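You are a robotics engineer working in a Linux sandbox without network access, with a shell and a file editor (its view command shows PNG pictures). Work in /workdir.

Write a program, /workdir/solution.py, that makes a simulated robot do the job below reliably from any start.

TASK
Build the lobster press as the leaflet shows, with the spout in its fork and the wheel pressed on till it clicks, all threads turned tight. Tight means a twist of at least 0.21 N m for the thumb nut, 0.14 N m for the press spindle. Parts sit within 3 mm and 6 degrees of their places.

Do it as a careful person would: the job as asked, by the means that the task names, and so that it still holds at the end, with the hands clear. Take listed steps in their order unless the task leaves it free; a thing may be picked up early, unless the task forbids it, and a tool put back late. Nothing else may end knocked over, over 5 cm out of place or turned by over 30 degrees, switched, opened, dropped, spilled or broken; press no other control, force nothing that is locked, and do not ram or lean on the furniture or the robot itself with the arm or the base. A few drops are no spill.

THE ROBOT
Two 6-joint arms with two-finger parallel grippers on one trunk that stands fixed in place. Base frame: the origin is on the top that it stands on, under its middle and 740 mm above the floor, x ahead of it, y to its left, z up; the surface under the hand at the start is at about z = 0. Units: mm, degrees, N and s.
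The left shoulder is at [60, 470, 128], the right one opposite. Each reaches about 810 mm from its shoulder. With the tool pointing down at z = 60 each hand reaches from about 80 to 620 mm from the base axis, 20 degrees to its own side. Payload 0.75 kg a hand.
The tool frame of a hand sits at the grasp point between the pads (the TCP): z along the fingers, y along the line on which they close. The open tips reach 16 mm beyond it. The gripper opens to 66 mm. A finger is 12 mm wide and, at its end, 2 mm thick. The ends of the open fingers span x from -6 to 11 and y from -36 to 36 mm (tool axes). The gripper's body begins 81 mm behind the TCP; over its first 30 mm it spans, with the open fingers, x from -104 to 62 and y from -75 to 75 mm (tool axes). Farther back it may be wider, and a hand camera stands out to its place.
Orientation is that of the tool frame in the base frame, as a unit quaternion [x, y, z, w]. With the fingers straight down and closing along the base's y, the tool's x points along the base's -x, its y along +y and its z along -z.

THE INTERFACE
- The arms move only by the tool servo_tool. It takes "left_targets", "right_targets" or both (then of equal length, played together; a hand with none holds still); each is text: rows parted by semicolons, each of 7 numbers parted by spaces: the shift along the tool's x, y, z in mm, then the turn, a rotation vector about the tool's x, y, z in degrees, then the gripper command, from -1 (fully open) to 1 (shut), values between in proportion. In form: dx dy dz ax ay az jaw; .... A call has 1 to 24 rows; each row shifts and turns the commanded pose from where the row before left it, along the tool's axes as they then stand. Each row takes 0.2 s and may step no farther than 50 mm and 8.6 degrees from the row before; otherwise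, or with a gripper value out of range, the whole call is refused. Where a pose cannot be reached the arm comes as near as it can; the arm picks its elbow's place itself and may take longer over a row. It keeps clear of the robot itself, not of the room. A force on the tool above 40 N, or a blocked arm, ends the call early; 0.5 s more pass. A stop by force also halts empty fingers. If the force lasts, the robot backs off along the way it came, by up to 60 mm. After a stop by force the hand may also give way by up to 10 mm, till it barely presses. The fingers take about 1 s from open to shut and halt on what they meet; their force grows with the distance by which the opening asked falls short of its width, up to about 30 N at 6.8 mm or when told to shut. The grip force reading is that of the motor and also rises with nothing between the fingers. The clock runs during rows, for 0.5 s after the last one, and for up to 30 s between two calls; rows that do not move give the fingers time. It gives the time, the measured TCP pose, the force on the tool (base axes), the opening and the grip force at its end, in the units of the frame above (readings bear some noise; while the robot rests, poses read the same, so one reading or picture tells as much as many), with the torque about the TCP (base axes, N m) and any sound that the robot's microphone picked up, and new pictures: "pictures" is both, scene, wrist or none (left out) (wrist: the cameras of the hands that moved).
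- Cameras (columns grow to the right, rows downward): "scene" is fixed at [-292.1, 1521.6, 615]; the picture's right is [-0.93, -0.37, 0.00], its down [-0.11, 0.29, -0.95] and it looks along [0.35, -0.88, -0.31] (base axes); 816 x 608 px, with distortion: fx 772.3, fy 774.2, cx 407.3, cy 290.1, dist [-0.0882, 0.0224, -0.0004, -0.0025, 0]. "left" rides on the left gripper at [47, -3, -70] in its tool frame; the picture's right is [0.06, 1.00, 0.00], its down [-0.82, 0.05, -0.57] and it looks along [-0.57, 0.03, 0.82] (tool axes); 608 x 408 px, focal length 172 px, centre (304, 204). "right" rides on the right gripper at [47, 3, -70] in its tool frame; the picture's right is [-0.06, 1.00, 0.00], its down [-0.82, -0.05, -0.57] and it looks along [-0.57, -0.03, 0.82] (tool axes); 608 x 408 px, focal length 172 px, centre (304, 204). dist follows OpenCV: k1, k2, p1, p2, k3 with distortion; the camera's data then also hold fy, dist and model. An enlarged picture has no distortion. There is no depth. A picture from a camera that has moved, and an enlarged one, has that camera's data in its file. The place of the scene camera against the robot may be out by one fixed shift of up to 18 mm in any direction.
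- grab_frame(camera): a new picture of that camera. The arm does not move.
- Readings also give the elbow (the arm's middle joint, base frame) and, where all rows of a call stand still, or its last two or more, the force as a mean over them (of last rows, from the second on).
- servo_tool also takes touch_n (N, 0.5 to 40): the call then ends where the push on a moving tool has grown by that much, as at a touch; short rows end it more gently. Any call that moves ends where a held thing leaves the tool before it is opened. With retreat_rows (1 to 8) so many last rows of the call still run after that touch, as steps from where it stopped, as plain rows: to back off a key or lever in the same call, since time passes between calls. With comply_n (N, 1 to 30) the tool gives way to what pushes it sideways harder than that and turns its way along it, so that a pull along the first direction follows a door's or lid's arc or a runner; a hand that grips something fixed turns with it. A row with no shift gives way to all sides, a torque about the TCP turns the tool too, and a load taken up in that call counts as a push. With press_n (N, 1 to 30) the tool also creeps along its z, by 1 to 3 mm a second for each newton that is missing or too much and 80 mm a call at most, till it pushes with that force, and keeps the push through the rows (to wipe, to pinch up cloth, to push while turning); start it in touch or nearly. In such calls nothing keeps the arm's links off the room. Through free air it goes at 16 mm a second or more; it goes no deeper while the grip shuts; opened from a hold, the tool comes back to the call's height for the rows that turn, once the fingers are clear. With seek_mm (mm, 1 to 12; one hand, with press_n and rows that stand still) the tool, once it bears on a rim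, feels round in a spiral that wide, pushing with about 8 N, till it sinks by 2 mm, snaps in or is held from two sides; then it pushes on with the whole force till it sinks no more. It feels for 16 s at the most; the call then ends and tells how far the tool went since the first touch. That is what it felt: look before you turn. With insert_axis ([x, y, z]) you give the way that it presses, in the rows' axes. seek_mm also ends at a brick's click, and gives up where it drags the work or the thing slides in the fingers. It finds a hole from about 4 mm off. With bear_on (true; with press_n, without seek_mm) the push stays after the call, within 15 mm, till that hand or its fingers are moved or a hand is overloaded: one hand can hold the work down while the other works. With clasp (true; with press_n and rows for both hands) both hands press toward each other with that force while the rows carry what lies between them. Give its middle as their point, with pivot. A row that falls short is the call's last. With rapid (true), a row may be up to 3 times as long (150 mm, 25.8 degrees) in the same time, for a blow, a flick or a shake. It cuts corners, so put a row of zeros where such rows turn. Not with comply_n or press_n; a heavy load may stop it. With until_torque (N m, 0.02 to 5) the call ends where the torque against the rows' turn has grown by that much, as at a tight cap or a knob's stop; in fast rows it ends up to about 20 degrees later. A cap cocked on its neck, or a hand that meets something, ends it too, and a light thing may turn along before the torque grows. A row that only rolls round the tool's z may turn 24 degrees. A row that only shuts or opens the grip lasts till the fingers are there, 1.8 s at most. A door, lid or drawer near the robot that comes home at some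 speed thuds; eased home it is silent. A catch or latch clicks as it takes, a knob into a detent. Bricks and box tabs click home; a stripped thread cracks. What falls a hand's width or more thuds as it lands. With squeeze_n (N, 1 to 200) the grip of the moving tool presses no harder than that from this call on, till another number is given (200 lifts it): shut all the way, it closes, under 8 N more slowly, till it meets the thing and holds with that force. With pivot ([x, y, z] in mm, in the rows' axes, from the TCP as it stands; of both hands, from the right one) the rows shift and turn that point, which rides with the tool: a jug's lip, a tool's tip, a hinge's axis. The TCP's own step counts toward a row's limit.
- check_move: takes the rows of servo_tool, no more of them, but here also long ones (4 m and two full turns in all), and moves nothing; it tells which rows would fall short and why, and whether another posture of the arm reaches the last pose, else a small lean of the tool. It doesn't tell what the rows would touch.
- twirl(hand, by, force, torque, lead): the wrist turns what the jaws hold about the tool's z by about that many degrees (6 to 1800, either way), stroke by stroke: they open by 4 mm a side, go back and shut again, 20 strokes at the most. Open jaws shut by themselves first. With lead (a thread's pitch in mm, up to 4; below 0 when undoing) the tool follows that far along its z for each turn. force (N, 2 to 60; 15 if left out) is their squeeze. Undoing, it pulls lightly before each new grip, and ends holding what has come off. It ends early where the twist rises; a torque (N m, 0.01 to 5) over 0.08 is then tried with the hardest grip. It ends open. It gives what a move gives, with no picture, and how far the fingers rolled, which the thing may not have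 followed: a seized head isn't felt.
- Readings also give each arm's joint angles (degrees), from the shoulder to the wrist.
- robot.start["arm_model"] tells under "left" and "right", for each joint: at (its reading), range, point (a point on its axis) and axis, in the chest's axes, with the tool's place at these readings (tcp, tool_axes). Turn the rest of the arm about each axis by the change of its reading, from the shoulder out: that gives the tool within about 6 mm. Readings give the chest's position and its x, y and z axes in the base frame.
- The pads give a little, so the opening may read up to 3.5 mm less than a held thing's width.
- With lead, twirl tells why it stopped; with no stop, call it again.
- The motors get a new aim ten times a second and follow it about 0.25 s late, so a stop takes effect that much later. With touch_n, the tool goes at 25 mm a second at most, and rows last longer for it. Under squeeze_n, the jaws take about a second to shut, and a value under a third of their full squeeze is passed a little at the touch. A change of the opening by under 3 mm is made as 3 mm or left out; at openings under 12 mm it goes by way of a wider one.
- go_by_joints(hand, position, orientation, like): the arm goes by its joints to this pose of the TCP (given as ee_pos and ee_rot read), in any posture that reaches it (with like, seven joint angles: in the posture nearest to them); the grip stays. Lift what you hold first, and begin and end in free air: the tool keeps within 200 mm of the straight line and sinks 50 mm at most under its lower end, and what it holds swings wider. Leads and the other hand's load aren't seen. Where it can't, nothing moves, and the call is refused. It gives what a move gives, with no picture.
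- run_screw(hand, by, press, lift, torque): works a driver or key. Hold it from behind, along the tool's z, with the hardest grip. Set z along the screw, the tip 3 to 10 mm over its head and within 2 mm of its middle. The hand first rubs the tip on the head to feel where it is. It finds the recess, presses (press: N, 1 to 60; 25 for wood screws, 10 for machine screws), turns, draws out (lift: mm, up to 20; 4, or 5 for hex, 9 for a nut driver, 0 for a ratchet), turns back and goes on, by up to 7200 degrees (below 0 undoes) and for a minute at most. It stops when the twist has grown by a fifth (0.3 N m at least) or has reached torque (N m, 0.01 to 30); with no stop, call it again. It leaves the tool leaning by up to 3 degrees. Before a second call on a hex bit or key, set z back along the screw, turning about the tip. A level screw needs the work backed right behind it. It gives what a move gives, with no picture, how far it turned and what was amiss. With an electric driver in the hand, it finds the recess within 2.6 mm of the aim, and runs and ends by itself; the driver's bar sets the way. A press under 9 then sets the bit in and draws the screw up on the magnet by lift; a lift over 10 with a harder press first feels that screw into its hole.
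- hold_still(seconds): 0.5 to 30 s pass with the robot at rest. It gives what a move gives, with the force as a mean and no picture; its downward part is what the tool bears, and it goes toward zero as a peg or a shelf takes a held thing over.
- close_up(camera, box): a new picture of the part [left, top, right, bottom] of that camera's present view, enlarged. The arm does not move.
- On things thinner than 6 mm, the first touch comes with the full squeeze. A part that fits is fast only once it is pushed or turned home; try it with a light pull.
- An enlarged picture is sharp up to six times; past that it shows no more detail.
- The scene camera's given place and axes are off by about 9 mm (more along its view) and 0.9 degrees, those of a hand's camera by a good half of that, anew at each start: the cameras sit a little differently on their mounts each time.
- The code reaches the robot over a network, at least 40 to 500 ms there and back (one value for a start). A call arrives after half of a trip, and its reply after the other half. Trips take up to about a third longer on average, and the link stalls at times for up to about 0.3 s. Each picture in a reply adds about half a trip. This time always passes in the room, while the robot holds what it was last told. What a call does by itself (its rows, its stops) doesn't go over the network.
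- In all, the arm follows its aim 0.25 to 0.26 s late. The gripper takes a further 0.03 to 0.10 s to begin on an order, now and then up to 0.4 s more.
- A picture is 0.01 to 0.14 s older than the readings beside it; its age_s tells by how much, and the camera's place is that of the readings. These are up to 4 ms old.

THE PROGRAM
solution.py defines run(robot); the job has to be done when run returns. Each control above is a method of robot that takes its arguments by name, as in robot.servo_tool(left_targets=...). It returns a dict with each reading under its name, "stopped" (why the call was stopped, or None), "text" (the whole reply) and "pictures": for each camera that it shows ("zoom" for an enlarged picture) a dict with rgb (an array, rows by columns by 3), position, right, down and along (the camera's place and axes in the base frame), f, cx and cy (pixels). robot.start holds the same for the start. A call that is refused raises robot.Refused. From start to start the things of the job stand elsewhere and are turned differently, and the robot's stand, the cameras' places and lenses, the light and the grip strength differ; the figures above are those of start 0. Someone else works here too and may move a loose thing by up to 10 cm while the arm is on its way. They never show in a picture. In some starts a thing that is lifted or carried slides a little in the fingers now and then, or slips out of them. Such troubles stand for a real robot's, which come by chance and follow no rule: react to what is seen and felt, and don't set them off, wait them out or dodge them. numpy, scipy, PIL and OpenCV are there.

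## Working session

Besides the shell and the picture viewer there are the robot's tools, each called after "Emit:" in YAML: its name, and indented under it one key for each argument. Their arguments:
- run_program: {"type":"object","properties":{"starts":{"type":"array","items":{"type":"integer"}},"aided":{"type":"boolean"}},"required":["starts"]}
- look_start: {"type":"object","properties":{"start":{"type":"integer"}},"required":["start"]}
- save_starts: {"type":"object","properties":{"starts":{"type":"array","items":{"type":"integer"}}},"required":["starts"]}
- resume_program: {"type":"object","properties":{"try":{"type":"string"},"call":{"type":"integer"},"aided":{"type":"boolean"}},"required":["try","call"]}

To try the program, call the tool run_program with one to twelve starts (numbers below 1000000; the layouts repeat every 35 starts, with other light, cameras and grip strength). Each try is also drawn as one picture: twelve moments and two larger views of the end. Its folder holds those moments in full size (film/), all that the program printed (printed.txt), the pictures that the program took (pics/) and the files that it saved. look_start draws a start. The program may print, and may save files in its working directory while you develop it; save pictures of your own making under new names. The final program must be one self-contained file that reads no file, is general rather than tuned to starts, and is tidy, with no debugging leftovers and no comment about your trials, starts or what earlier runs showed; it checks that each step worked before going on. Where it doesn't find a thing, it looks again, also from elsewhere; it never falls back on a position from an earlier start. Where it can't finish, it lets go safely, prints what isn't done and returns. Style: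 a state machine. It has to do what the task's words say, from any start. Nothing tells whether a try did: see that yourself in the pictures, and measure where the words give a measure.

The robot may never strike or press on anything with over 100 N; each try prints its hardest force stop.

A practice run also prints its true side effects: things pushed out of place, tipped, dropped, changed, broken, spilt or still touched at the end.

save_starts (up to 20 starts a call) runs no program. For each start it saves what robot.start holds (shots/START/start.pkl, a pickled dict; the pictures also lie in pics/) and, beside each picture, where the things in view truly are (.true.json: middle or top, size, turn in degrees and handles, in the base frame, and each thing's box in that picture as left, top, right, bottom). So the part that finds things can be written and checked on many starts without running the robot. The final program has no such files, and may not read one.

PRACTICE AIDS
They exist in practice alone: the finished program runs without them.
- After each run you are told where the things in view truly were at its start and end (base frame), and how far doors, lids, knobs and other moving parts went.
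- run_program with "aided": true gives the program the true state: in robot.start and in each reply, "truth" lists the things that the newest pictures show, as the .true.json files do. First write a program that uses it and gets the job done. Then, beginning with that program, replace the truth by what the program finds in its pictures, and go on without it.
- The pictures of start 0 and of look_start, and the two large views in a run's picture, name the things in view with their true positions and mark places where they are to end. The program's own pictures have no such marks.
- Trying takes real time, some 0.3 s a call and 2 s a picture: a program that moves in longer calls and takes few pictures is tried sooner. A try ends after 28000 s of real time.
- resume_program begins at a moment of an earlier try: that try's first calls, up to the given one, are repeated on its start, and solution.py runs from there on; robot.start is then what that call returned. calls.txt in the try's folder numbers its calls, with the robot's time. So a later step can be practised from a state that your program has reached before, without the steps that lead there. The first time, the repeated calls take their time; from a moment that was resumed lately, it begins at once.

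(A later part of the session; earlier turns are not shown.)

```bash
cd /workdir; ls dev; wc -l dev/*.py
```

```text
a_geom.py
b_kin.py
c_arm.py
caldata.pkl
caldata2.pkl
cam.pkl
d_parts.py
dimfit.py
e1.py
e2.py
e3.py
e4.py
e5.py
e6.py
e_room.py
f_calib.py
fake.py
fing.pkl
k0.py
mk.py
models0.py
mont.py
rec.py
show.py
util.py
  459 dev/a_geom.py
   72 dev/b_kin.py
  181 dev/c_arm.py
  145 dev/d_parts.py
   41 dev/dimfit.py
   18 dev/e1.py
   16 dev/e2.py
   45 dev/e3.py
   32 dev/e4.py
   29 dev/e5.py
   17 dev/e6.py
   95 dev/e_room.py
  103 dev/f_calib.py
   27 dev/fake.py
   82 dev/k0.py
    8 dev/mk.py
   48 dev/models0.py
   11 dev/mont.py
   18 dev/rec.py
    6 dev/show.py
   63 dev/util.py
 1516 total
```

```bash
cd /workdir/dev; cat a_geom.py b_kin.py
```

```text
import numpy as np
import cv2
from scipy.spatial import ConvexHull
from scipy.spatial.transform import Rotation

cv2.setNumThreads(1)
UP = np.array([0.0, 0.0, 1.0])


# ------------------------------------------------------------------ poses

def turn(v):
    """Rotation matrix of a rotation vector (radians)."""
    return cv2.Rodrigues(np.asarray(v, float))[0]


def turn_of(R):
    """Rotation vector (radians) of a rotation matrix."""
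    return Rotation.from_matrix(R).as_rotvec()


def about(axis, degrees):
    return turn(unit(axis) * np.radians(degrees))


def unit(v):
    v = np.asarray(v, float)
    return v / np.maximum(np.linalg.norm(v, axis=-1, keepdims=True), 1e-12)


def pose(p=(0, 0, 0), R=None):
    T = np.eye(4)
    T[:3, 3] = p
    if R is not None:
        T[:3, :3] = R
    return T


def upright(p, yaw=0.0):
    return pose(p, about(UP, yaw))


def inverse(T):
    return pose(-T[:3, :3].T @ T[:3, 3], T[:3, :3].T)


def apply(T, points):
    return np.asarray(points, float) @ T[:3, :3].T + T[:3, 3]


def nudged(T, d):
    """T shifted by d[:3] and turned about its own origin by d[3:], both in the outer axes."""
    return pose(T[:3, 3] + d[:3], turn(d[3:]) @ T[:3, :3])


def gap(A, B):
    """The nudge that takes pose A to pose B."""
    return np.r_[B[:3, 3] - A[:3, 3], turn_of(B[:3, :3] @ A[:3, :3].T)]


def heading(v):
    return float(np.degrees(np.arctan2(v[1], v[0])))


def level(degrees):
    return np.array([np.cos(np.radians(degrees)), np.sin(np.radians(degrees)), 0.0])


def wrap(degrees):
    return (degrees + 180.0) % 360.0 - 180.0


def angle(a, b):
    return float(np.degrees(np.arccos(np.clip(unit(a) @ unit(b), -1, 1))))


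def swing(a, b):
    """The least rotation that takes direction a to direction b."""
    return about(np.cross(unit(a), unit(b)) + 1e-12, angle(a, b))


def facing(yaw, lean=0.0):
    """Tool axes with the fingers down, leaning toward yaw, and the camera looking that way."""
    z = level(yaw) * np.sin(np.radians(lean)) - UP * np.cos(np.radians(lean))
    y = np.cross(UP, level(yaw))
    return np.column_stack([np.cross(y, z), y, z])


# ------------------------------------------------------------------ shapes

class Lathe:
    """A turned body. Its profile runs anticlockwise in (radius, height); a third entry marks a sharp ring."""

    def __init__(self, profile, frame=None, step=4.0, outline=True):
        self.frame = np.eye(4) if frame is None else frame
        self.back = inverse(self.frame)
        rz = np.array([p[:2] for p in profile], float)
        self.a, self.d = rz[:-1], np.diff(rz, axis=0)
        out = unit(self.d[:, ::-1] * [1, -1])
        self.radius, self.span = rz[:, 0].max(), (rz[:, 1].min(), rz[:, 1].max())
        rings = []
        for i, p in enumerate(profile):
            if len(p) > 2:
                count = int(np.clip(2 * np.pi * p[0] / step + 0.37, 14, 60))
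                normal = unit(out[max(i - 1, 0)] + out[min(i, len(out) - 1)])
                rings += [(p[0], p[1], *normal, 2 * np.pi * k / count) for k in range(count)]
        r, z, nr, nz, phi = np.array(rings).reshape(-1, 5).T
        c, s = np.cos(phi), np.sin(phi)
        self.ring = (np.c_[r * c, r * s, z], np.c_[-s, c, 0 * c], np.c_[nr * c, nr * s, nz])
        limbs = []
        for a, d, n in zip(self.a, self.d, out):
            length = np.linalg.norm(d)
            if outline and n[0] > 0.25 and length > 1.4:
                count = int(np.clip(length / step * 1.5 + 0.63, 1, 30))
                limbs += [(*(a + d * (k + 0.5) / count), *n, side) for k in range(count) for side in (-1, 1)]
        self.limbs = np.array(limbs).reshape(-1, 5).T

    def edges(self, eye):
        """Edge points as seen from the eye: place, normal of the plane of sight, outward normal."""
        e = apply(self.back, eye)
        r, z, nr, nz, side = self.limbs
        cosine = (nr * r + nz * (z - e[2])) / (nr * max(np.hypot(e[0], e[1]), 1e-6))
        phi = np.arctan2(e[1], e[0]) + side * np.arccos(np.clip(cosine, -1, 1))
        c, s = np.cos(phi), np.sin(phi)
        normal = np.c_[nr * c, nr * s, nz]
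        points, tangents, outward = self.ring
        sight = np.vstack([unit(np.cross(points - e, tangents)), normal])
        outward = np.vstack([outward, normal * np.where(np.abs(cosine) < 1, 1, -1)[:, None]])
        R = self.frame[:3, :3]
        return apply(self.frame, np.vstack([points, np.c_[r * c, r * s, z]])), sight @ R.T, outward @ R.T

    def hides(self, points, eye):
        """Which points this body hides from the eye."""
        p, e = apply(self.back, points), apply(self.back, eye)
        v = e - p
        tall = np.abs(self.d[:, 1]) > 1e-9
        hidden = np.zeros(len(p), bool)
        with np.errstate(all="ignore"):
            a, d = self.a[~tall], self.d[~tall]
            t = (a[:, 1] - p[:, 2:]) / v[:, 2:]
            s = (np.hypot(p[:, :1] + t * v[:, :1], p[:, 1:2] + t * v[:, 1:2]) - a[:, 0]) / d[:, 0]
            hidden |= ((t > 0) & (t < 1) & (s >= 0) & (s <= 1)).any(1)
            a, d = self.a[tall], self.d[tall]
            slope = d[:, 0] / d[:, 1]
            r0, r1 = a[:, 0] + slope * (p[:, 2:] - a[:, 1]), slope * v[:, 2:]
            A = (v[:, :2] ** 2).sum(1)[:, None] - r1 * r1
            B = (v[:, :2] * p[:, :2]).sum(1)[:, None] - r0 * r1
            root = np.sqrt(B * B - A * ((p[:, :2] ** 2).sum(1)[:, None] - r0 * r0))
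            for t in ((-B - root) / A, (-B + root) / A):
                s = (p[:, 2:] + t * v[:, 2:] - a[:, 1]) / d[:, 1]
                hidden |= ((t > 0) & (t < 1) & (s >= 0) & (s <= 1)).any(1)
        return hidden

    def corners(self):
        return apply(self.frame, [(x, y, z) for x in (-self.radius, self.radius)
                                  for y in (-self.radius, self.radius) for z in self.span])


class Block:
    """A convex body given by its corners, grown by `rounding`. `keep` picks the edges that show well."""

    def __init__(self, corners, frame=None, step=4.0, keep=None, margin=1.0, rounding=0.0):
        self.points = apply(np.eye(4) if frame is None else frame, corners)
        self.rounding = rounding
        hull = ConvexHull(self.points)
        planes = hull.equations
        found = {}
        for i, (face, neighbours) in enumerate(zip(hull.simplices, hull.neighbors)):
            for k, j in enumerate(neighbours):
                if j > i and planes[i, :3] @ planes[j, :3] < 0.97:
                    found[tuple(sorted(np.delete(face, k)))] = np.r_[planes[i, :3], planes[j, :3]]
        rows = []
        for (i, j), faces in sorted(found.items()):
            a, b = self.points[i], self.points[j]
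            length, along = np.linalg.norm(b - a) - 2 * margin, unit(b - a)
            count = int(np.clip(length / step + 0.63, 0, 40)) if keep is None or keep(along) else 0
            rows += [np.r_[a + along * (margin + length * (k + 0.5) / count), along, faces] for k in range(count)]
        self.creases = np.hsplit(np.array(rows).reshape(-1, 12), 4)
        planes = np.unique(planes.round(6), axis=0)
        self.normals, self.offsets = planes[:, :3], planes[:, 3] - 0.4 * rounding

    def edges(self, eye):
        points, tangents, one, other = self.creases
        sight, outward = unit(np.cross(points - eye, tangents)), unit(one + other)
        if self.rounding:
            rim = (one * (points - eye)).sum(1) * (other * (points - eye)).sum(1) < 0
            sight = sight * np.sign((sight * outward).sum(1))[:, None]
            points = points + np.where(rim[:, None], self.rounding * sight, -outward)
        return points, sight, outward

    def hides(self, points, eye):
        start = points @ self.normals.T + self.offsets
        rate = (eye @ self.normals.T + self.offsets) - start
        rate = np.where(np.abs(rate) < 1e-9, 1e-9, rate)
        t = -start / rate
        return np.where(rate < 0, t, 0).max(1).clip(0) < np.where(rate > 0, t, 1).min(1).clip(None, 1)

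    def corners(self):
        return self.points


class Torus(Lathe):
    def __init__(self, radius, tube, height):
        ring = np.linspace(0, 2 * np.pi, 13)
        super().__init__(list(zip(radius + tube * np.cos(ring), height + tube * np.sin(ring))), outline=False)
        phi = np.repeat(np.arange(48) * np.pi / 24, 2)
        self.tube, self.side = tube, np.tile([1, -1], 48)[:, None]
        self.core = np.c_[radius * np.cos(phi), radius * np.sin(phi), np.full(96, height)]
        self.tangents = np.c_[-np.sin(phi), np.cos(phi), np.zeros(96)]

    def edges(self, eye):
        normals = unit(np.cross(self.core - eye, self.tangents)) * self.side
        return self.core + self.tube * normals, normals, normals


class Wire:
    """Bare edges that hide nothing; each has its two ends, its outward normal and its number of points."""

    def __init__(self, lines):
        rows = [np.r_[a + (b - a) * (k + 0.5) / count, unit(b - a), out]
                for a, b, out, count in lines for k in range(count)]
        self.points, self.tangents, self.outward = np.hsplit(np.array(rows), 3)

    def edges(self, eye):
        return self.points, unit(np.cross(self.points - eye, self.tangents)), self.outward

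    def hides(self, points, eye):
        return np.zeros(len(points), bool)

    def corners(self):
        return self.points


def box(x, y, z):
    return [(a, b, c) for a in x for b in y for c in z]


class Model:
    """A thing made of several bodies, in its own frame."""

    def __init__(self, *shapes):
        self.shapes = shapes
        self.corners = np.vstack([s.corners() for s in shapes])

    def all_edges(self, eye):
        parts = [s.edges(eye) for s in self.shapes]
        return tuple(np.vstack([p[k] for p in parts]) for k in range(3))

    def hides(self, points, eye):
        hidden = np.zeros(len(points), bool)
        for s in self.shapes:
            hidden[~hidden] = s.hides(points[~hidden], eye)
        return hidden


# ------------------------------------------------------------------ pictures

class View:
    """A picture with the pose of its camera (x right, y down, z along the view)."""

    def __init__(self, picture, camera):
        self.rgb = np.asarray(picture["rgb"])
        self.f, self.centre = float(picture["f"]), np.array([picture["cx"], picture["cy"]], float) - 0.5
        self.size = np.array(self.rgb.shape[1::-1])
        self.camera = camera
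        self.screens = []
        self.tone = cv2.GaussianBlur(np.log(self.rgb.astype(np.float32) + 25.0), (0, 0), 0.8)

    @property
    def eye(self):
        return self.camera[:3, 3]

    def local(self, points):
        return (np.asarray(points, float) - self.eye) @ self.camera[:3, :3]

    def pixels(self, points):
        c = self.local(points)
        return self.centre + self.f * c[..., :2] / np.maximum(c[..., 2:], 1e-3)

    def inside(self, pixels, margin=0):
        return ((pixels > margin) & (pixels < self.size - 1 - margin)).all(-1)

    def rays(self, pixels):
        d = (np.asarray(pixels, float) - self.centre) / self.f
        return np.concatenate([d, np.ones_like(d[..., :1])], -1) @ self.camera[:3, :3].T

    def on_level(self, pixels, z):
        d = self.rays(pixels)
        return self.eye + d * ((z - self.eye[2]) / np.minimum(d[..., 2], -1e-3))[..., None]

    def outline(self, model, T, others=(), whole=False):
        """The model's visible edge points: index, place, pixel and normal; `whole` ignores the frame and fingers."""
        eye = apply(inverse(T), self.eye)
        points, sight, outward = model.all_edges(eye)
        world = apply(T, points)
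        pixels = self.pixels(world)
        index = np.flatnonzero((whole | self.inside(pixels, 3)) & (self.local(world)[:, 2] > 10))
        lifted = points[index] + 0.25 * outward[index]
        shown = ~model.hides(lifted, eye)
        index, lifted = index[shown], apply(T, lifted[shown])
        for other, where in () if whole else (*others, *self.screens):
            if other is not model or where is not T:
                back = inverse(where)
                shown = ~other.hides(apply(back, lifted), apply(back, self.eye))
                index, lifted = index[shown], lifted[shown]
        sight = sight[index] * np.where((sight[index] * outward[index]).sum(1) < 0, -1, 1)[:, None]
        normals = unit((sight @ T[:3, :3].T @ self.camera[:3, :3])[:, :2])
        return index, world[index], pixels[index], normals

    def covered(self, things, shrink=4):
        """A mask of the pixels at which these posed models are in the way."""
        u, v = np.meshgrid(*(np.arange(0.5 * shrink, n, shrink) - 0.5 for n in self.size))
        far = self.eye + 1500 * self.rays(np.c_[u.ravel(), v.ravel()])
        mask = np.zeros(len(far), bool)
        for model, T in things:
            mask |= model.hides(apply(inverse(T), far), apply(inverse(T), self.eye))
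        mask = cv2.dilate(mask.reshape(u.shape).astype(np.uint8), np.ones((3, 3), np.uint8))
        return cv2.resize(mask, tuple(self.size), interpolation=cv2.INTER_NEAREST) > 0

    def sample(self, image, pixels):
        p = np.ascontiguousarray(pixels, np.float32)
        return cv2.remap(image, p, None, cv2.INTER_LINEAR, borderMode=cv2.BORDER_REPLICATE)

    def contrast(self, pixels, normals, reach):
        """Edge strength along each normal, from -reach to reach pixels."""
        steps = np.arange(-reach - 1, reach + 2)
        line = pixels[:, None] + steps[None, :, None] * normals[:, None]
        side = 1.5 * normals[:, None, ::-1] * [1, -1]
        rows = [self.sample(self.tone, line + k * side) for k in (-1, 0, 1)]
        mean = sum(rows) / 3
        across = np.linalg.norm(mean[:, 2:] - mean[:, :-2], axis=-1)
        along = np.linalg.norm(rows[2] - rows[0], axis=-1)[:, 1:-1]
        return np.maximum(across - 0.5 * along, 0)


def nearest_edges(strength, spread):
    """For each row of edge strengths: the offset of the likeliest edge, and a weight for it."""
    reach = strength.shape[1] // 2
    before, middle, after = strength[:, :-2], strength[:, 1:-1], strength[:, 2:]
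    offsets = np.arange(1 - reach, reach)
    merit = np.where((middle >= before) & (middle > after), middle / (middle + 0.08), 0)
    merit = merit * np.sqrt(middle / (middle.max(1, keepdims=True) + 1e-6))
    best = (merit * np.exp(-0.5 * (offsets / spread) ** 2)).argmax(1)
    rows = np.arange(len(best))
    a, b, c = before[rows, best], middle[rows, best], after[rows, best]
    fine = np.clip(0.5 * (a - c) / np.minimum(a - 2 * b + c, -1e-6), -0.5, 0.5)
    return offsets[best] + fine, np.where(b > 0.025, merit[rows, best], 0)


def edge_maps(view):
    """How much each pixel looks like an edge, for eight directions of its normal."""
    if not hasattr(view, "maps"):
        gx, gy = (cv2.Sobel(view.tone, cv2.CV_32F, *d, scale=0.25) for d in ((1, 0), (0, 1)))
        xx, xy, yy = ((a * b).sum(2) for a, b in ((gx, gx), (gx, gy), (gy, gy)))
        size = np.maximum(np.sqrt(xx + yy) - 0.02, 0)
        size, twice = size / (size + 0.06), np.arctan2(2 * xy, xx - yy)
        maps = [size * np.maximum(np.cos(twice - k * np.pi / 4), 0) ** 2 for k in range(8)]
        view.clear = ~view.covered(view.screens)
        view.maps = {0: [m * view.clear for m in maps]}
    return view.maps


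def spread_maps(view, radius):
    maps = edge_maps(view)
    if radius not in maps:
        disc = cv2.getStructuringElement(cv2.MORPH_ELLIPSE, (2 * radius + 1,) * 2)
        wide = [cv2.GaussianBlur(cv2.dilate(m, disc), (0, 0), 0.3 + 0.5 * radius) for m in maps[0]]
        clutter = cv2.blur(sum(wide) / 8, (4 * radius + 5,) * 2)
        maps[radius] = np.array([w - 0.8 * clutter for w in wide], np.float16)
    return maps[radius]


def sweep(view, model, T, shifts, step, most=120):
    """How well the model's edges match the picture at each of these shifts of T, about `step` mm apart."""
    _, points, _, normals = view.outline(model, T, whole=True)
    if len(points) < 12:
        return np.zeros(len(shifts))
    every = np.linspace(0, len(points) - 1, min(most, len(points))).astype(int)
    local, normals = view.local(points[every]).astype(np.float32), normals[every]
    radius = int(np.clip(round(0.5 * step * view.f / np.median(local[:, 2])), 1, 6))
    maps = spread_maps(view, radius)
    bins = np.round(np.arctan2(normals[:, 1], normals[:, 0]) * 8 / np.pi).astype(int) % 8
    c = local[None] + (shifts @ view.camera[:3, :3]).astype(np.float32)[:, None]
    p = np.rint(view.centre.astype(np.float32) + np.float32(view.f) * c[..., :2] / np.maximum(c[..., 2:], 1))
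    x, y = np.clip(p[..., 0], 0, view.size[0] - 1).astype(int), np.clip(p[..., 1], 0, view.size[1] - 1).astype(int)
    seen = view.inside(p) & view.clear[y, x]
    return (maps[bins, y, x].astype(np.float32) * seen).sum(1) / np.maximum(seen.sum(1), 0.7 * len(every))


def lattice(reach, step, u=(1, 0, 0), v=(0, 1, 0)):
    """Shifts in a square of the plane of u and v."""
    a = np.arange(-round(reach / step), round(reach / step) + 1) * step
    return (a[:, None, None] * np.array(u, float) + a[None, :, None] * np.array(v, float)).reshape(-1, 3)


class Fit:
    """A fitted pose, the share of the model's edges found at it, and what the edges tell about it."""

    def __init__(self, T, share, count, information, pull):
        self.T, self.share, self.count, self.information, self.pull = T, share, count, information, pull


def belief(shift, tilt, yaw=None, height=None):
    """Information matrix of a pose known to these spreads (mm and degrees)."""
    spreads = [shift, shift, shift if height is None else height,
               *np.radians([tilt, tilt, tilt if yaw is None else yaw])]
    return np.diag(np.array(spreads) ** -2.0)


def measure(view, model, T, others, spread):
    """Edge points, how each one's pixel moves with it, and where and how clearly the picture has its edge."""
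    _, points, pixels, normals = view.outline(model, T, others)
    if len(points) < 4:
        return np.zeros((0, 3)), np.zeros((0, 3)), np.zeros(0), np.zeros(0)
    miss, weight = nearest_edges(view.contrast(pixels, normals, int(2.5 * spread) + 2), spread)
    c = view.local(points)
    slope = np.c_[normals, -(normals * c[:, :2]).sum(1) / c[:, 2]] * (view.f / c[:, 2:])
    return points, slope @ view.camera[:3, :3].T, miss, weight


def lever(points, slope, origin):
    """How the pixels move with a nudge about this origin."""
    return np.c_[slope, np.cross(points - origin, slope)]


def robust_step(J, miss, weight, spread, prior, pull):
    """The step that best explains the misses while outliers lose their weight, and its information."""
    d = np.zeros(J.shape[1])
    for _ in range(6):
        w = weight / (1 + ((miss - J @ d) / (0.6 * spread)) ** 2) ** 2 / (1.0 + 0.25 * spread ** 2)
        information = J.T @ (J * w[:, None])
        d = np.linalg.solve(information + prior, J.T @ (w * miss) + prior @ pull)
    return d, information


def refine(views, model, T, prior, others=(), spreads=(6, 4, 2.5, 1.5, 1.2), expected=None):
    """Pull the model's pose onto the edges in the pictures; spreads are the search widths in pixels."""
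    expected = T if expected is None else expected
    for spread in spreads:
        points, slope, miss, weight = (np.concatenate(a) for a in
                                       zip(*(measure(view, model, T, others, spread) for view in views)))
        if len(miss) < 4:
            return Fit(T, 0.0, 0, np.zeros((6, 6)), np.zeros(6))
        J = lever(points, slope, T[:3, 3])
        d, information = robust_step(J, miss, weight, spread, prior, gap(T, expected))
        T = nudged(T, d)
    share = float(np.mean((np.abs(miss - J @ d) < 1.3) & (weight > 0.15)))
    return Fit(T, share, len(miss), information, prior @ gap(expected, T))


def search(view, model, poses, shifts, step, prior, others=(), keep=3):
    """Tries each pose at each shift, refines the likeliest few and gives the fit that holds best."""
    scores = [sweep(view, model, T, shifts, step) for T in poses]
    fits = []
    for k in np.argsort([-s.max() for s in scores])[:keep]:
        T = pose(poses[k][:3, 3] + shifts[scores[k].argmax()], poses[k][:3, :3])
        width = np.clip(step * view.f / max(view.local(T[:3, 3])[2], 30), 3, 12)
        fits.append(refine([view], model, T, prior, others, np.geomspace(width, 1.2, 6)))
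    return max(fits, key=lambda fit: fit.share * min(fit.count, 0.6 * max(f.count for f in fits)))
from a_geom import *


# ------------------------------------------------------------------ kinematics

def spun(axis, a):
    """Rotation matrices about one of the three axes, for an array of angles in radians."""
    i, j = (axis + 1) % 3, (axis + 2) % 3
    R = np.zeros(np.shape(a) + (3, 3))
    R[..., axis, axis] = 1
    R[..., i, i] = R[..., j, j] = np.cos(a)
    R[..., j, i], R[..., i, j] = np.sin(a), -np.sin(a)
    return R


class Linkage:
    """Waist, shoulder, elbow, forearm roll, wrist pitch and roll of one arm; angles in radians."""

    JOINTS = [0, 1, 3, 4, 5, 6]

    def __init__(self, model, chest):
        points = np.array(model["point"])[self.JOINTS] + chest
        self.shoulder = points[1]
        mirror = np.sign(model["axis"][0][2])
        self.signs = np.array([mirror, 1, 1, mirror, 1, mirror])
        self.limits = np.sort(np.radians(model["range"])[self.JOINTS] * self.signs[:, None])
        self.upper, self.fore = np.linalg.norm(points[2] - points[1]), np.linalg.norm(points[4] - points[2])
        self.hand = np.linalg.norm(model["tcp"] + chest - points[4])
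        self.first = self.angles(model["at"])
        rise = points[2] - points[1]
        self.bend = np.arctan2(rise @ level(np.degrees(self.first[0])), rise[2]) - self.first[1]

    def angles(self, reading):
        return np.radians(reading)[self.JOINTS] * self.signs

    def chain(self, q):
        """The elbow's place, the wrist's place and the tool's pose."""
        q = np.moveaxis(np.asarray(q, float), -1, 0)
        waist = spun(2, q[0])
        elbow = self.shoulder + self.upper * (waist @ spun(1, q[1] + self.bend))[..., 2]
        forearm = waist @ spun(1, q[1] + q[2])
        wrist = elbow + self.fore * forearm[..., 2]
        T = np.zeros(q.shape[1:] + (4, 4))
        T[..., :3, :3] = forearm @ spun(2, q[3]) @ spun(1, q[4]) @ spun(2, q[5])
        T[..., :3, 3], T[..., 3, 3] = wrist + self.hand * T[..., :3, 2], 1
        return elbow, wrist, T

    def forward(self, q):
        return self.chain(q)[2]

    def jacobian(self, q):
        T = self.forward(q)
        return np.column_stack([gap(T, other) for other in self.forward(q + 1e-5 * np.eye(6))]) / 1e-5

    def solve(self, T):
        """The joint angles, elbow up, that come nearest to these tool poses."""
        w = T[..., :3, 3] - self.hand * T[..., :3, 2] - self.shoulder
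        waist, far = np.arctan2(w[..., 1], w[..., 0]), np.linalg.norm(w, axis=-1)
        fold = np.arccos(np.clip((far ** 2 - self.upper ** 2 - self.fore ** 2) / (2 * self.upper * self.fore), -1, 1))
        upper = np.arccos(w[..., 2] / far) - np.arctan2(self.fore * np.sin(fold), self.upper + self.fore * np.cos(fold))
        R = np.swapaxes(spun(2, waist) @ spun(1, upper + fold), -1, -2) @ T[..., :3, :3]
        return np.stack([waist, upper - self.bend, fold + self.bend, np.arctan2(R[..., 1, 2], R[..., 0, 2]),
                         np.arccos(np.clip(R[..., 2, 2], -1, 1)), np.arctan2(R[..., 2, 1], -R[..., 2, 0])], -1)

    def strain(self, q):
        """A cost for postures near a joint's end, a straight elbow or a straight wrist; infinite beyond them."""
        room = np.degrees(np.minimum(q - self.limits[:, 0], self.limits[:, 1] - q))
        room[..., 2] = np.minimum(room[..., 2], 2.0 * (np.degrees(q[..., 2] - self.bend) - 8))
        room[..., 3] = np.minimum(room[..., 3], 125 - np.degrees(np.abs(q[..., 3])))
        room[..., 4] = np.minimum(room[..., 4], np.degrees(q[..., 4]) - 8)
        cost = (np.maximum(1 - room / [30, 20, 50, 50, 25, 25], 0) ** 2).sum(-1)
        return np.where(room.min(-1) < 4, np.inf, cost)
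```

```bash
cd /workdir/dev; cat c_arm.py d_parts.py
```

```text
from b_kin import *


# ------------------------------------------------------------------ the hands

def finger_edges(width):
    """The edges of the fingers that the hand's camera sees sharply, in tool axes."""
    lines = []
    for side in (-1, 1):
        ends = [((8.8, -0.07, 16), (-0.75, -0.07, 16), (0, 0, 1), 8),
                ((-0.75, -0.07, 16), (-22.7, 6.06, -43.8), (-1, 0, 0), 30),
                ((8.8, 2, 16), (16, 16.9, -18.8), (1, 0, 0), 20)]
        lines += [(*(np.add([a, b], (0, width / 2, 0)) * (1, side, 1)), out, count) for a, b, out, count in ends]
    return Model(Wire(lines))


def finger_screen(width):
    """What the fingers and their rail hide from the hand's camera, in tool axes."""
    tip = box((-1.4, 9.4), (-0.6, 2.5), (16.6,)) + box((-27,), (6.2, 26), (-54,)) + box((18.5,), (4.5, 22), (-30,))
    root = box((18,), (4.5, 22), (-30,)) + box((31.5,), (6, 27.5), (-48, -60)) + box((-26, 22), (7, 29), (-55, -80))
    blocks = [np.add(corners, (0, width / 2, 0)) * (1, side, 1)
              for side in (-1, 1) for corners in (tip + box((18,), (7, 26), (-60,)), root)]
    return Model(*(Block(b, step=99) for b in blocks + [box((-30, 30), (-76, 76), (-110, -79))]))


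def camera_of(picture):
    axes = np.column_stack([picture["right"], picture["down"], picture["along"]])
    return pose(picture["position"], Rotation.from_matrix(axes).as_matrix())


def between(A, B, step=8.0, degrees=3.0):
    """Poses on the straight way from A to B, without A."""
    d = gap(A, B)
    count = int(max(np.linalg.norm(d[:3]) / step, np.degrees(np.linalg.norm(d[3:])) / degrees)) + 1
    return np.array([nudged(A, d * (k + 1) / count) for k in range(count)])


def shifted(T, shift):
    return pose(T[:3, 3] + shift, T[:3, :3])


class Arm:
    """One arm with its gripper and camera. Its poses are true ones: the readings plus the joints' offsets."""

    PLAY = np.radians([0.14, 0.66, 0.44, 0.18, 0.2, 0.24])

    def __init__(self, robot, name):
        self.robot, self.name = robot, name
        self.linkage = Linkage(robot.start["arm_model"][name], np.array(robot.start["chest position"]))
        self.read = self.aim = self.linkage.first
        self.offsets = np.zeros(6)
        self.jaw, self.load = -1.0, None
        self.lens = {key: robot.start["pictures"][name][key] for key in ("f", "cx", "cy")}
        self.told_mount = inverse(self.linkage.forward(self.read)) @ camera_of(robot.start["pictures"][name])
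        self.mount = self.told_mount
        self.note(robot.start)

    @property
    def joints(self):
        return self.read + self.offsets

    @property
    def tool(self):
        return self.linkage.forward(self.joints)

    def note(self, reply):
        name = self.name
        tool = pose(reply[name + "_ee_pos"], Rotation.from_quat(reply[name + "_ee_rot"]).as_matrix())
        q = self.linkage.angles(reply[name + "_joint angles"])
        J = self.linkage.jacobian(q) * np.array([1, 1, 1, 700, 700, 700])[:, None]
        miss = gap(self.linkage.forward(q), tool) * [1, 1, 1, 700, 700, 700]
        self.read = q + np.linalg.solve(J.T @ J + 200.0 ** 2 * np.eye(6), J.T @ miss)
        self.width = reply[name + "_gripper_width"]
        self.force = np.array(reply.get(name + "_mean force") or reply[name + "_contact_force"])
        self.torque = np.array(reply[name + "_wrist_torque"])
        self.reply = reply

    def paced(self, path, speed):
        """Picks joint angles for rows of about `speed` mm, with gentle ends, from a closely spaced path."""
        path = np.vstack([self.joints, path])
        poses = self.linkage.forward(path)
        steps = np.array([gap(a, b) for a, b in zip(poses, poses[1:])])
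        cost = np.maximum(np.linalg.norm(steps[:, :3], axis=1) / speed,
                          np.degrees(np.linalg.norm(steps[:, 3:], axis=1)) / 8.0)
        rows = np.r_[0, np.cumsum(cost + 1e-6)]
        ease = [0.5] if rows[-1] > 1.5 else []
        lengths = np.r_[ease, np.ones(int(np.ceil(rows[-1] - 2 * sum(ease)))), ease]
        at = np.cumsum(lengths) / lengths.sum() * rows[-1]
        return np.column_stack([np.interp(at, rows, joint) for joint in path.T])

    def aims(self, path):
        """Commands that take the joints along the path: each leads its joint by the play that friction leaves."""
        path, lead, aims = path - self.offsets, np.zeros(6), []
        for q, step in zip(path, np.diff(path, axis=0, prepend=[self.read])):
            rate = np.clip(step * len(path) / np.radians(0.1), -1, 1)
            lead = rate + 0.6 * lead * (1 - np.abs(rate))
            aims.append(q + self.PLAY * lead)
        return np.array(aims)

    def play(self, aims, jaws=None, **options):
        """Sends rows through these commanded joint angles; gives the reason of a stop, or None."""
        targets = zip(self.linkage.forward(aims), [self.jaw] * len(aims) if jaws is None else jaws)
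        poses, jaws = [self.linkage.forward(self.aim)], []
        for T, jaw in targets:
            way = between(poses[-1], T, 49.5, 8.5)
            poses, jaws = poses + list(way), jaws + [jaw] * len(way)
        for first in range(0, len(jaws), 24):
            rows = []
            for a, b, jaw in zip(poses[first:], poses[first + 1:first + 25], jaws[first:]):
                step = inverse(a) @ b
                rows.append(" ".join(f"{v:.4f}" for v in (*step[:3, 3], *np.degrees(turn_of(step[:3, :3])), jaw)))
            reply = self.robot.servo_tool(**{self.name + "_targets": ";".join(rows)}, **options)
            self.note(reply)
            self.jaw, self.aim = jaws[first + len(rows) - 1], self.linkage.solve(poses[first + len(rows)])
            stop = reply["stopped"] or next((s for s in reply["text"].split("\n") if "out of reach" in s), None)
            if stop:
                self.aim = self.aim_after_stop(poses[first:first + 25], stop)
                return stop
        return None

    def aim_after_stop(self, poses, reason):
        if "on the row's line" not in reason:
            return self.read
        way = np.vstack([between(a, b, 0.3) for a, b in zip(poses, poses[1:])])
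        miss = np.linalg.norm(way[:, :3, 3] - self.linkage.forward(self.read)[:3, 3], axis=1)
        return self.linkage.solve(way[miss.argmin()])

    def follow(self, path, speed=46.0, free=True, **options):
        """Moves along closely spaced joint angles. In free air, what is left over tells where the command lies."""
        aims, expected = self.aims(self.paced(path, speed)), self.read
        for aim in aims:
            expected = np.clip(expected, aim - self.PLAY, aim + self.PLAY)
        stop = self.play(aims, **options)
        if free and not stop:
            far = np.abs(path[-1] - path[0]).max() > 0.1
            self.aim = self.aim + (0.8 if far else 0.55) * np.clip(self.read - expected, -0.02, 0.02)
        return stop

    def go(self, T, speed=30.0, **options):
        """Moves straight to a pose."""
        return self.follow(self.linkage.solve(between(self.tool, T)), speed, **options)

    def settle(self, T, within=0.7, point=(0, 0, 0), tries=4):
        """Corrects the pose till this point of the tool lies within so many mm of its place, sideways above all."""
        for _ in range(tries):
            miss = apply(T, point) - apply(self.tool, point)
            if np.linalg.norm(miss * [1, 1, 0.4]) < within and np.linalg.norm(gap(self.tool, T)[3:]) < 0.012:
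                return
            self.go(T)

    def grip(self, width, rows=1, **options):
        """Opens or shuts the fingers to a width while the arm stands still."""
        self.play([self.aim] * rows, [1 - width / 33.0] * rows, **options)

    def window(self, points, margin=6.0):
        """The part of the camera's picture that holds these points, in the picture's own proportions."""
        c = apply(inverse(self.tool @ self.mount), points)
        half = np.array([self.lens["cx"], self.lens["cy"]])
        pixels = np.clip(half + self.lens["f"] * c[:, :2] / np.maximum(c[:, 2:], 5), 0, 2 * half)
        low, high = pixels.min(0) - margin, pixels.max(0) + margin
        size = half * np.clip(((high - low) / (2 * half)).max(), 0.2, 1)
        middle = np.clip((low + high) / 2, size, 2 * half - size)
        return [int(round(v)) for v in (*(middle - size), *(middle + size))]

    def look(self, points=None):
        """A new picture from the hand's camera, enlarged on these points."""
        if points is None:
            return self.view(self.robot.grab_frame(camera=self.name)["pictures"][self.name])
        return self.view(self.robot.close_up(camera=self.name, box=self.window(points))["pictures"]["zoom"])

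    def view(self, picture):
        read = self.linkage.solve(camera_of(picture) @ inverse(self.told_mount))
        view = View(picture, None)
        view.arm, view.read, view.fingers = self, read, finger_screen(self.width)
        return self.place(view)

    def place(self, view):
        """Sets where the view's camera and fingers were, by what is now known of the arm."""
        view.tool = self.linkage.forward(view.read + self.offsets)
        view.camera, view.screens = view.tool @ self.mount, [(view.fingers, view.tool)]
        return view
from c_arm import *


# ------------------------------------------------------------------ the parts

SHARP = True
PLATE_TOP, ROD_SPAN, ROD_TOP = 20.0, 85.0, 184.0
TRAY_FLOOR = 4.0


class Solid:
    """Something to keep clear of: a box with three half sizes, or a drum with a radius and a half height."""

    def __init__(self, centre, half, R=None):
        self.frame, self.half = pose(centre, R), np.array(half, float)
        self.back = inverse(self.frame)

    def distance(self, points):
        p = np.abs(apply(self.back, points))
        if len(self.half) == 2:
            p = np.stack([np.hypot(p[..., 0], p[..., 1]), p[..., 2]], -1)
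        out = p - self.half
        return np.linalg.norm(np.maximum(out, 0), axis=-1) + np.minimum(out.max(-1), 0)

    def skin(self):
        axes = [np.linspace(-h, h, int(h / 10) + 2) for h in self.half]
        if len(axes) == 3:
            return apply(self.frame, box(*axes))
        ring = [self.half[0] * level(a) for a in np.linspace(0, 360, int(self.half[0] / 4) + 5, endpoint=False)]
        return apply(self.frame, [p + z * UP for p in ring for z in axes[1]])


def drum(radius, low, high, x=0.0, y=0.0):
    return Solid((x, y, (low + high) / 2), (radius, (high - low) / 2))


def cuboid(x, y, z):
    ranges = np.array([x, y, z], float)
    return Solid(ranges.mean(1), np.abs(ranges[:, 1] - ranges[:, 0]) / 2)


class Kind:
    """A kind of thing: how it looks and what room it takes."""

    def __init__(self, name, shapes, solids):
        self.name, self.model, self.solids = name, Model(*shapes), solids
        self.skin = np.vstack([s.skin() for s in solids])
        self.middle = (self.skin.min(0) + self.skin.max(0)) / 2
        self.size = np.linalg.norm(self.skin - self.middle, axis=1).max()


def gable(frame, length, thickness, shoulder, height, ridge):
    """A lug with a chamfered top."""
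    corners = box((-thickness, thickness), (-length, length), (0, shoulder))
    return Block(corners + box((-ridge, ridge), (1.7 - length, length - 1.7), (height,)), frame, step=3)


def base_kind():
    plate = Block(box((-106.5, 106.5), (-62.5, 62.5), (4, PLATE_TOP - 3)), step=6, margin=3, rounding=3)
    lugs = [gable(upright(level(a) * 50.8 + UP * PLATE_TOP, a), 8, 3.65, 7, 10.3, 2) for a in (45, 135, 218, -38)]
    fork = [gable(pose((x, -56, PLATE_TOP)), 6, 3, 17, 20, 1.3) for x in (-10.5, 10.5)]
    rod = [(3.9, PLATE_TOP, SHARP), (3.9, 170, SHARP), (3.9, ROD_TOP - 2.4), (2.9, ROD_TOP, SHARP), (0, ROD_TOP)]
    ends = (-ROD_SPAN, ROD_SPAN)
    solids = [cuboid((-110, 110), (-66, 66), (0, PLATE_TOP)), drum(56, 0, 31), cuboid((-14, 14), (-62, -50), (0, 40))]
    return Kind("base", [plate, *lugs, *fork, *(Lathe(rod, pose((x, 0, 0))) for x in ends)],
                solids + [drum(4, 0, ROD_TOP, x) for x in ends])


def pot_kind():
    body = Lathe([(0, 0), (46, 0, SHARP), (46, 62, SHARP), (43.1, 62, SHARP), (43.1, 3), (0, 3)])
    handle = Block(box((-3.7, 3.7), (44, 71), (44.8, 57.6)), margin=1, step=2.5, rounding=2)
    spout = Lathe([(5.7, 46), (5.7, 68), (0, 68)], pose((0, 0, 16), about((1, 0, 0), 90)))
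    return Kind("pot", [body, handle, spout],
                [drum(46, 0, 62), cuboid((-6, 6), (46, 73), (43, 60)), cuboid((-6, 6), (-84, -46), (6, 22))])


def basket_kind():
    body = Lathe([(0, 0), (41.5, 0, SHARP), (41.5, 84, SHARP), (38.3, 84, SHARP), (38.3, 50), (0, 50)])
    return Kind("basket", [body], [drum(41.5, 0, 84)])


def plunger_kind():
    body = Lathe([(0, 0), (37, 0, SHARP), (37, 4, SHARP), (11, 8, SHARP), (11, 41.6, SHARP), (0, 41.6)])
    return Kind("plunger", [body], [drum(37, 0, 7), drum(11, 0, 42)])


def column_kind():
    foot = [(4.4, 1.6, SHARP), (6, 0, SHARP), (12.5, 0, SHARP), (12.5, 8, SHARP), (8.5, 11), (10.8, 16), (8.7, 21),
            (9.6, 44)]
    head = [(p[0], 135 - p[1], *p[2:]) for p in foot[::-1]]
    return Kind("column", [Lathe(foot + [(9.9, 67.5)] + head + [foot[0][:2]])], [drum(12.5, 0, 135)])


def yoke_kind():
    def boss(x, radius, height, bore, mouth):
        return Lathe([(bore, 1.5), (mouth, 0, SHARP), (radius, 0, SHARP), (radius, height, SHARP),
                      (mouth, height, SHARP), (bore, height - 1.5, SHARP), (bore, 1.5)], pose((x, 0, 0)), step=3)

    ends = (-ROD_SPAN, ROD_SPAN)
    bars = [Block(box((15 * s, 76 * s), (-8.5, 8.5), (0.8, 13.4)), margin=3, keep=lambda a: abs(a[0]) > 0.5)
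            for s in (-1, 1)]
    return Kind("yoke", [boss(0, 19.8, 22, 6.4, 8), *(boss(x, 14, 14, 4.5, 6) for x in ends), *bars],
                [drum(19.8, 0, 22), cuboid(ends, (-8.5, 8.5), (0, 14)), *(drum(14, 0, 14, x) for x in ends)])


def nut_kind():
    dome = [(11.6 * np.cos(a), 14 + 14 * np.sin(a)) for a in np.radians(np.arange(10, 91, 10))]
    body = Lathe([(0, 0), (13.6, 0, SHARP), (13.6, 14, SHARP), (11.6, 14, SHARP), *dome], step=2.5)
    return Kind("nut", [body], [drum(14, 0, 14), drum(11, 14, 28)])


def spindle_kind():
    body = Lathe([(0, 0), (4, 0, SHARP), (5, 1), (5, 36), (5.8, 37), (5.8, 47.5), (14, 47.5, SHARP), (15, 48.5),
                  (15, 66), (14, 67, SHARP), (3.7, 67), (3.7, 79), (2.7, 80, SHARP), (0, 80)], step=2.5)
    return Kind("spindle", [body], [drum(6, 0, 48), drum(15, 47.5, 67), drum(4, 67, 80)])


def wheel_kind():
    hub = Lathe([(0, 0), (11.8, 0, SHARP), (11.8, 28.5), (11, 29.3, SHARP), (0, 29.3)], step=3)
    spokes = [Lathe([(2.6, 11.8), (2.6, 36)], pose((0, 0, 15), about(UP, a) @ about((0, 1, 0), 90)))
              for a in range(0, 360, 60)]
    return Kind("wheel", [hub, Torus(40, 4, 15), *spokes], [drum(12, 0, 30), drum(44, 11, 19)])


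BASE, POT, BASKET, PLUNGER, COLUMN = base_kind(), pot_kind(), basket_kind(), plunger_kind(), column_kind()
YOKE, NUT, SPINDLE, WHEEL = yoke_kind(), nut_kind(), spindle_kind(), wheel_kind()


class Thing:
    """A thing in the room, at its pose."""

    def __init__(self, kind, T):
        self.kind, self.T = kind, T

    @property
    def middle(self):
        return apply(self.T, self.kind.middle)

    @property
    def skin(self):
        return apply(self.T, self.kind.skin)

    def distance(self, points):
        local = apply(inverse(self.T), points)
        return np.min([solid.distance(local) for solid in self.kind.solids], axis=0)
```

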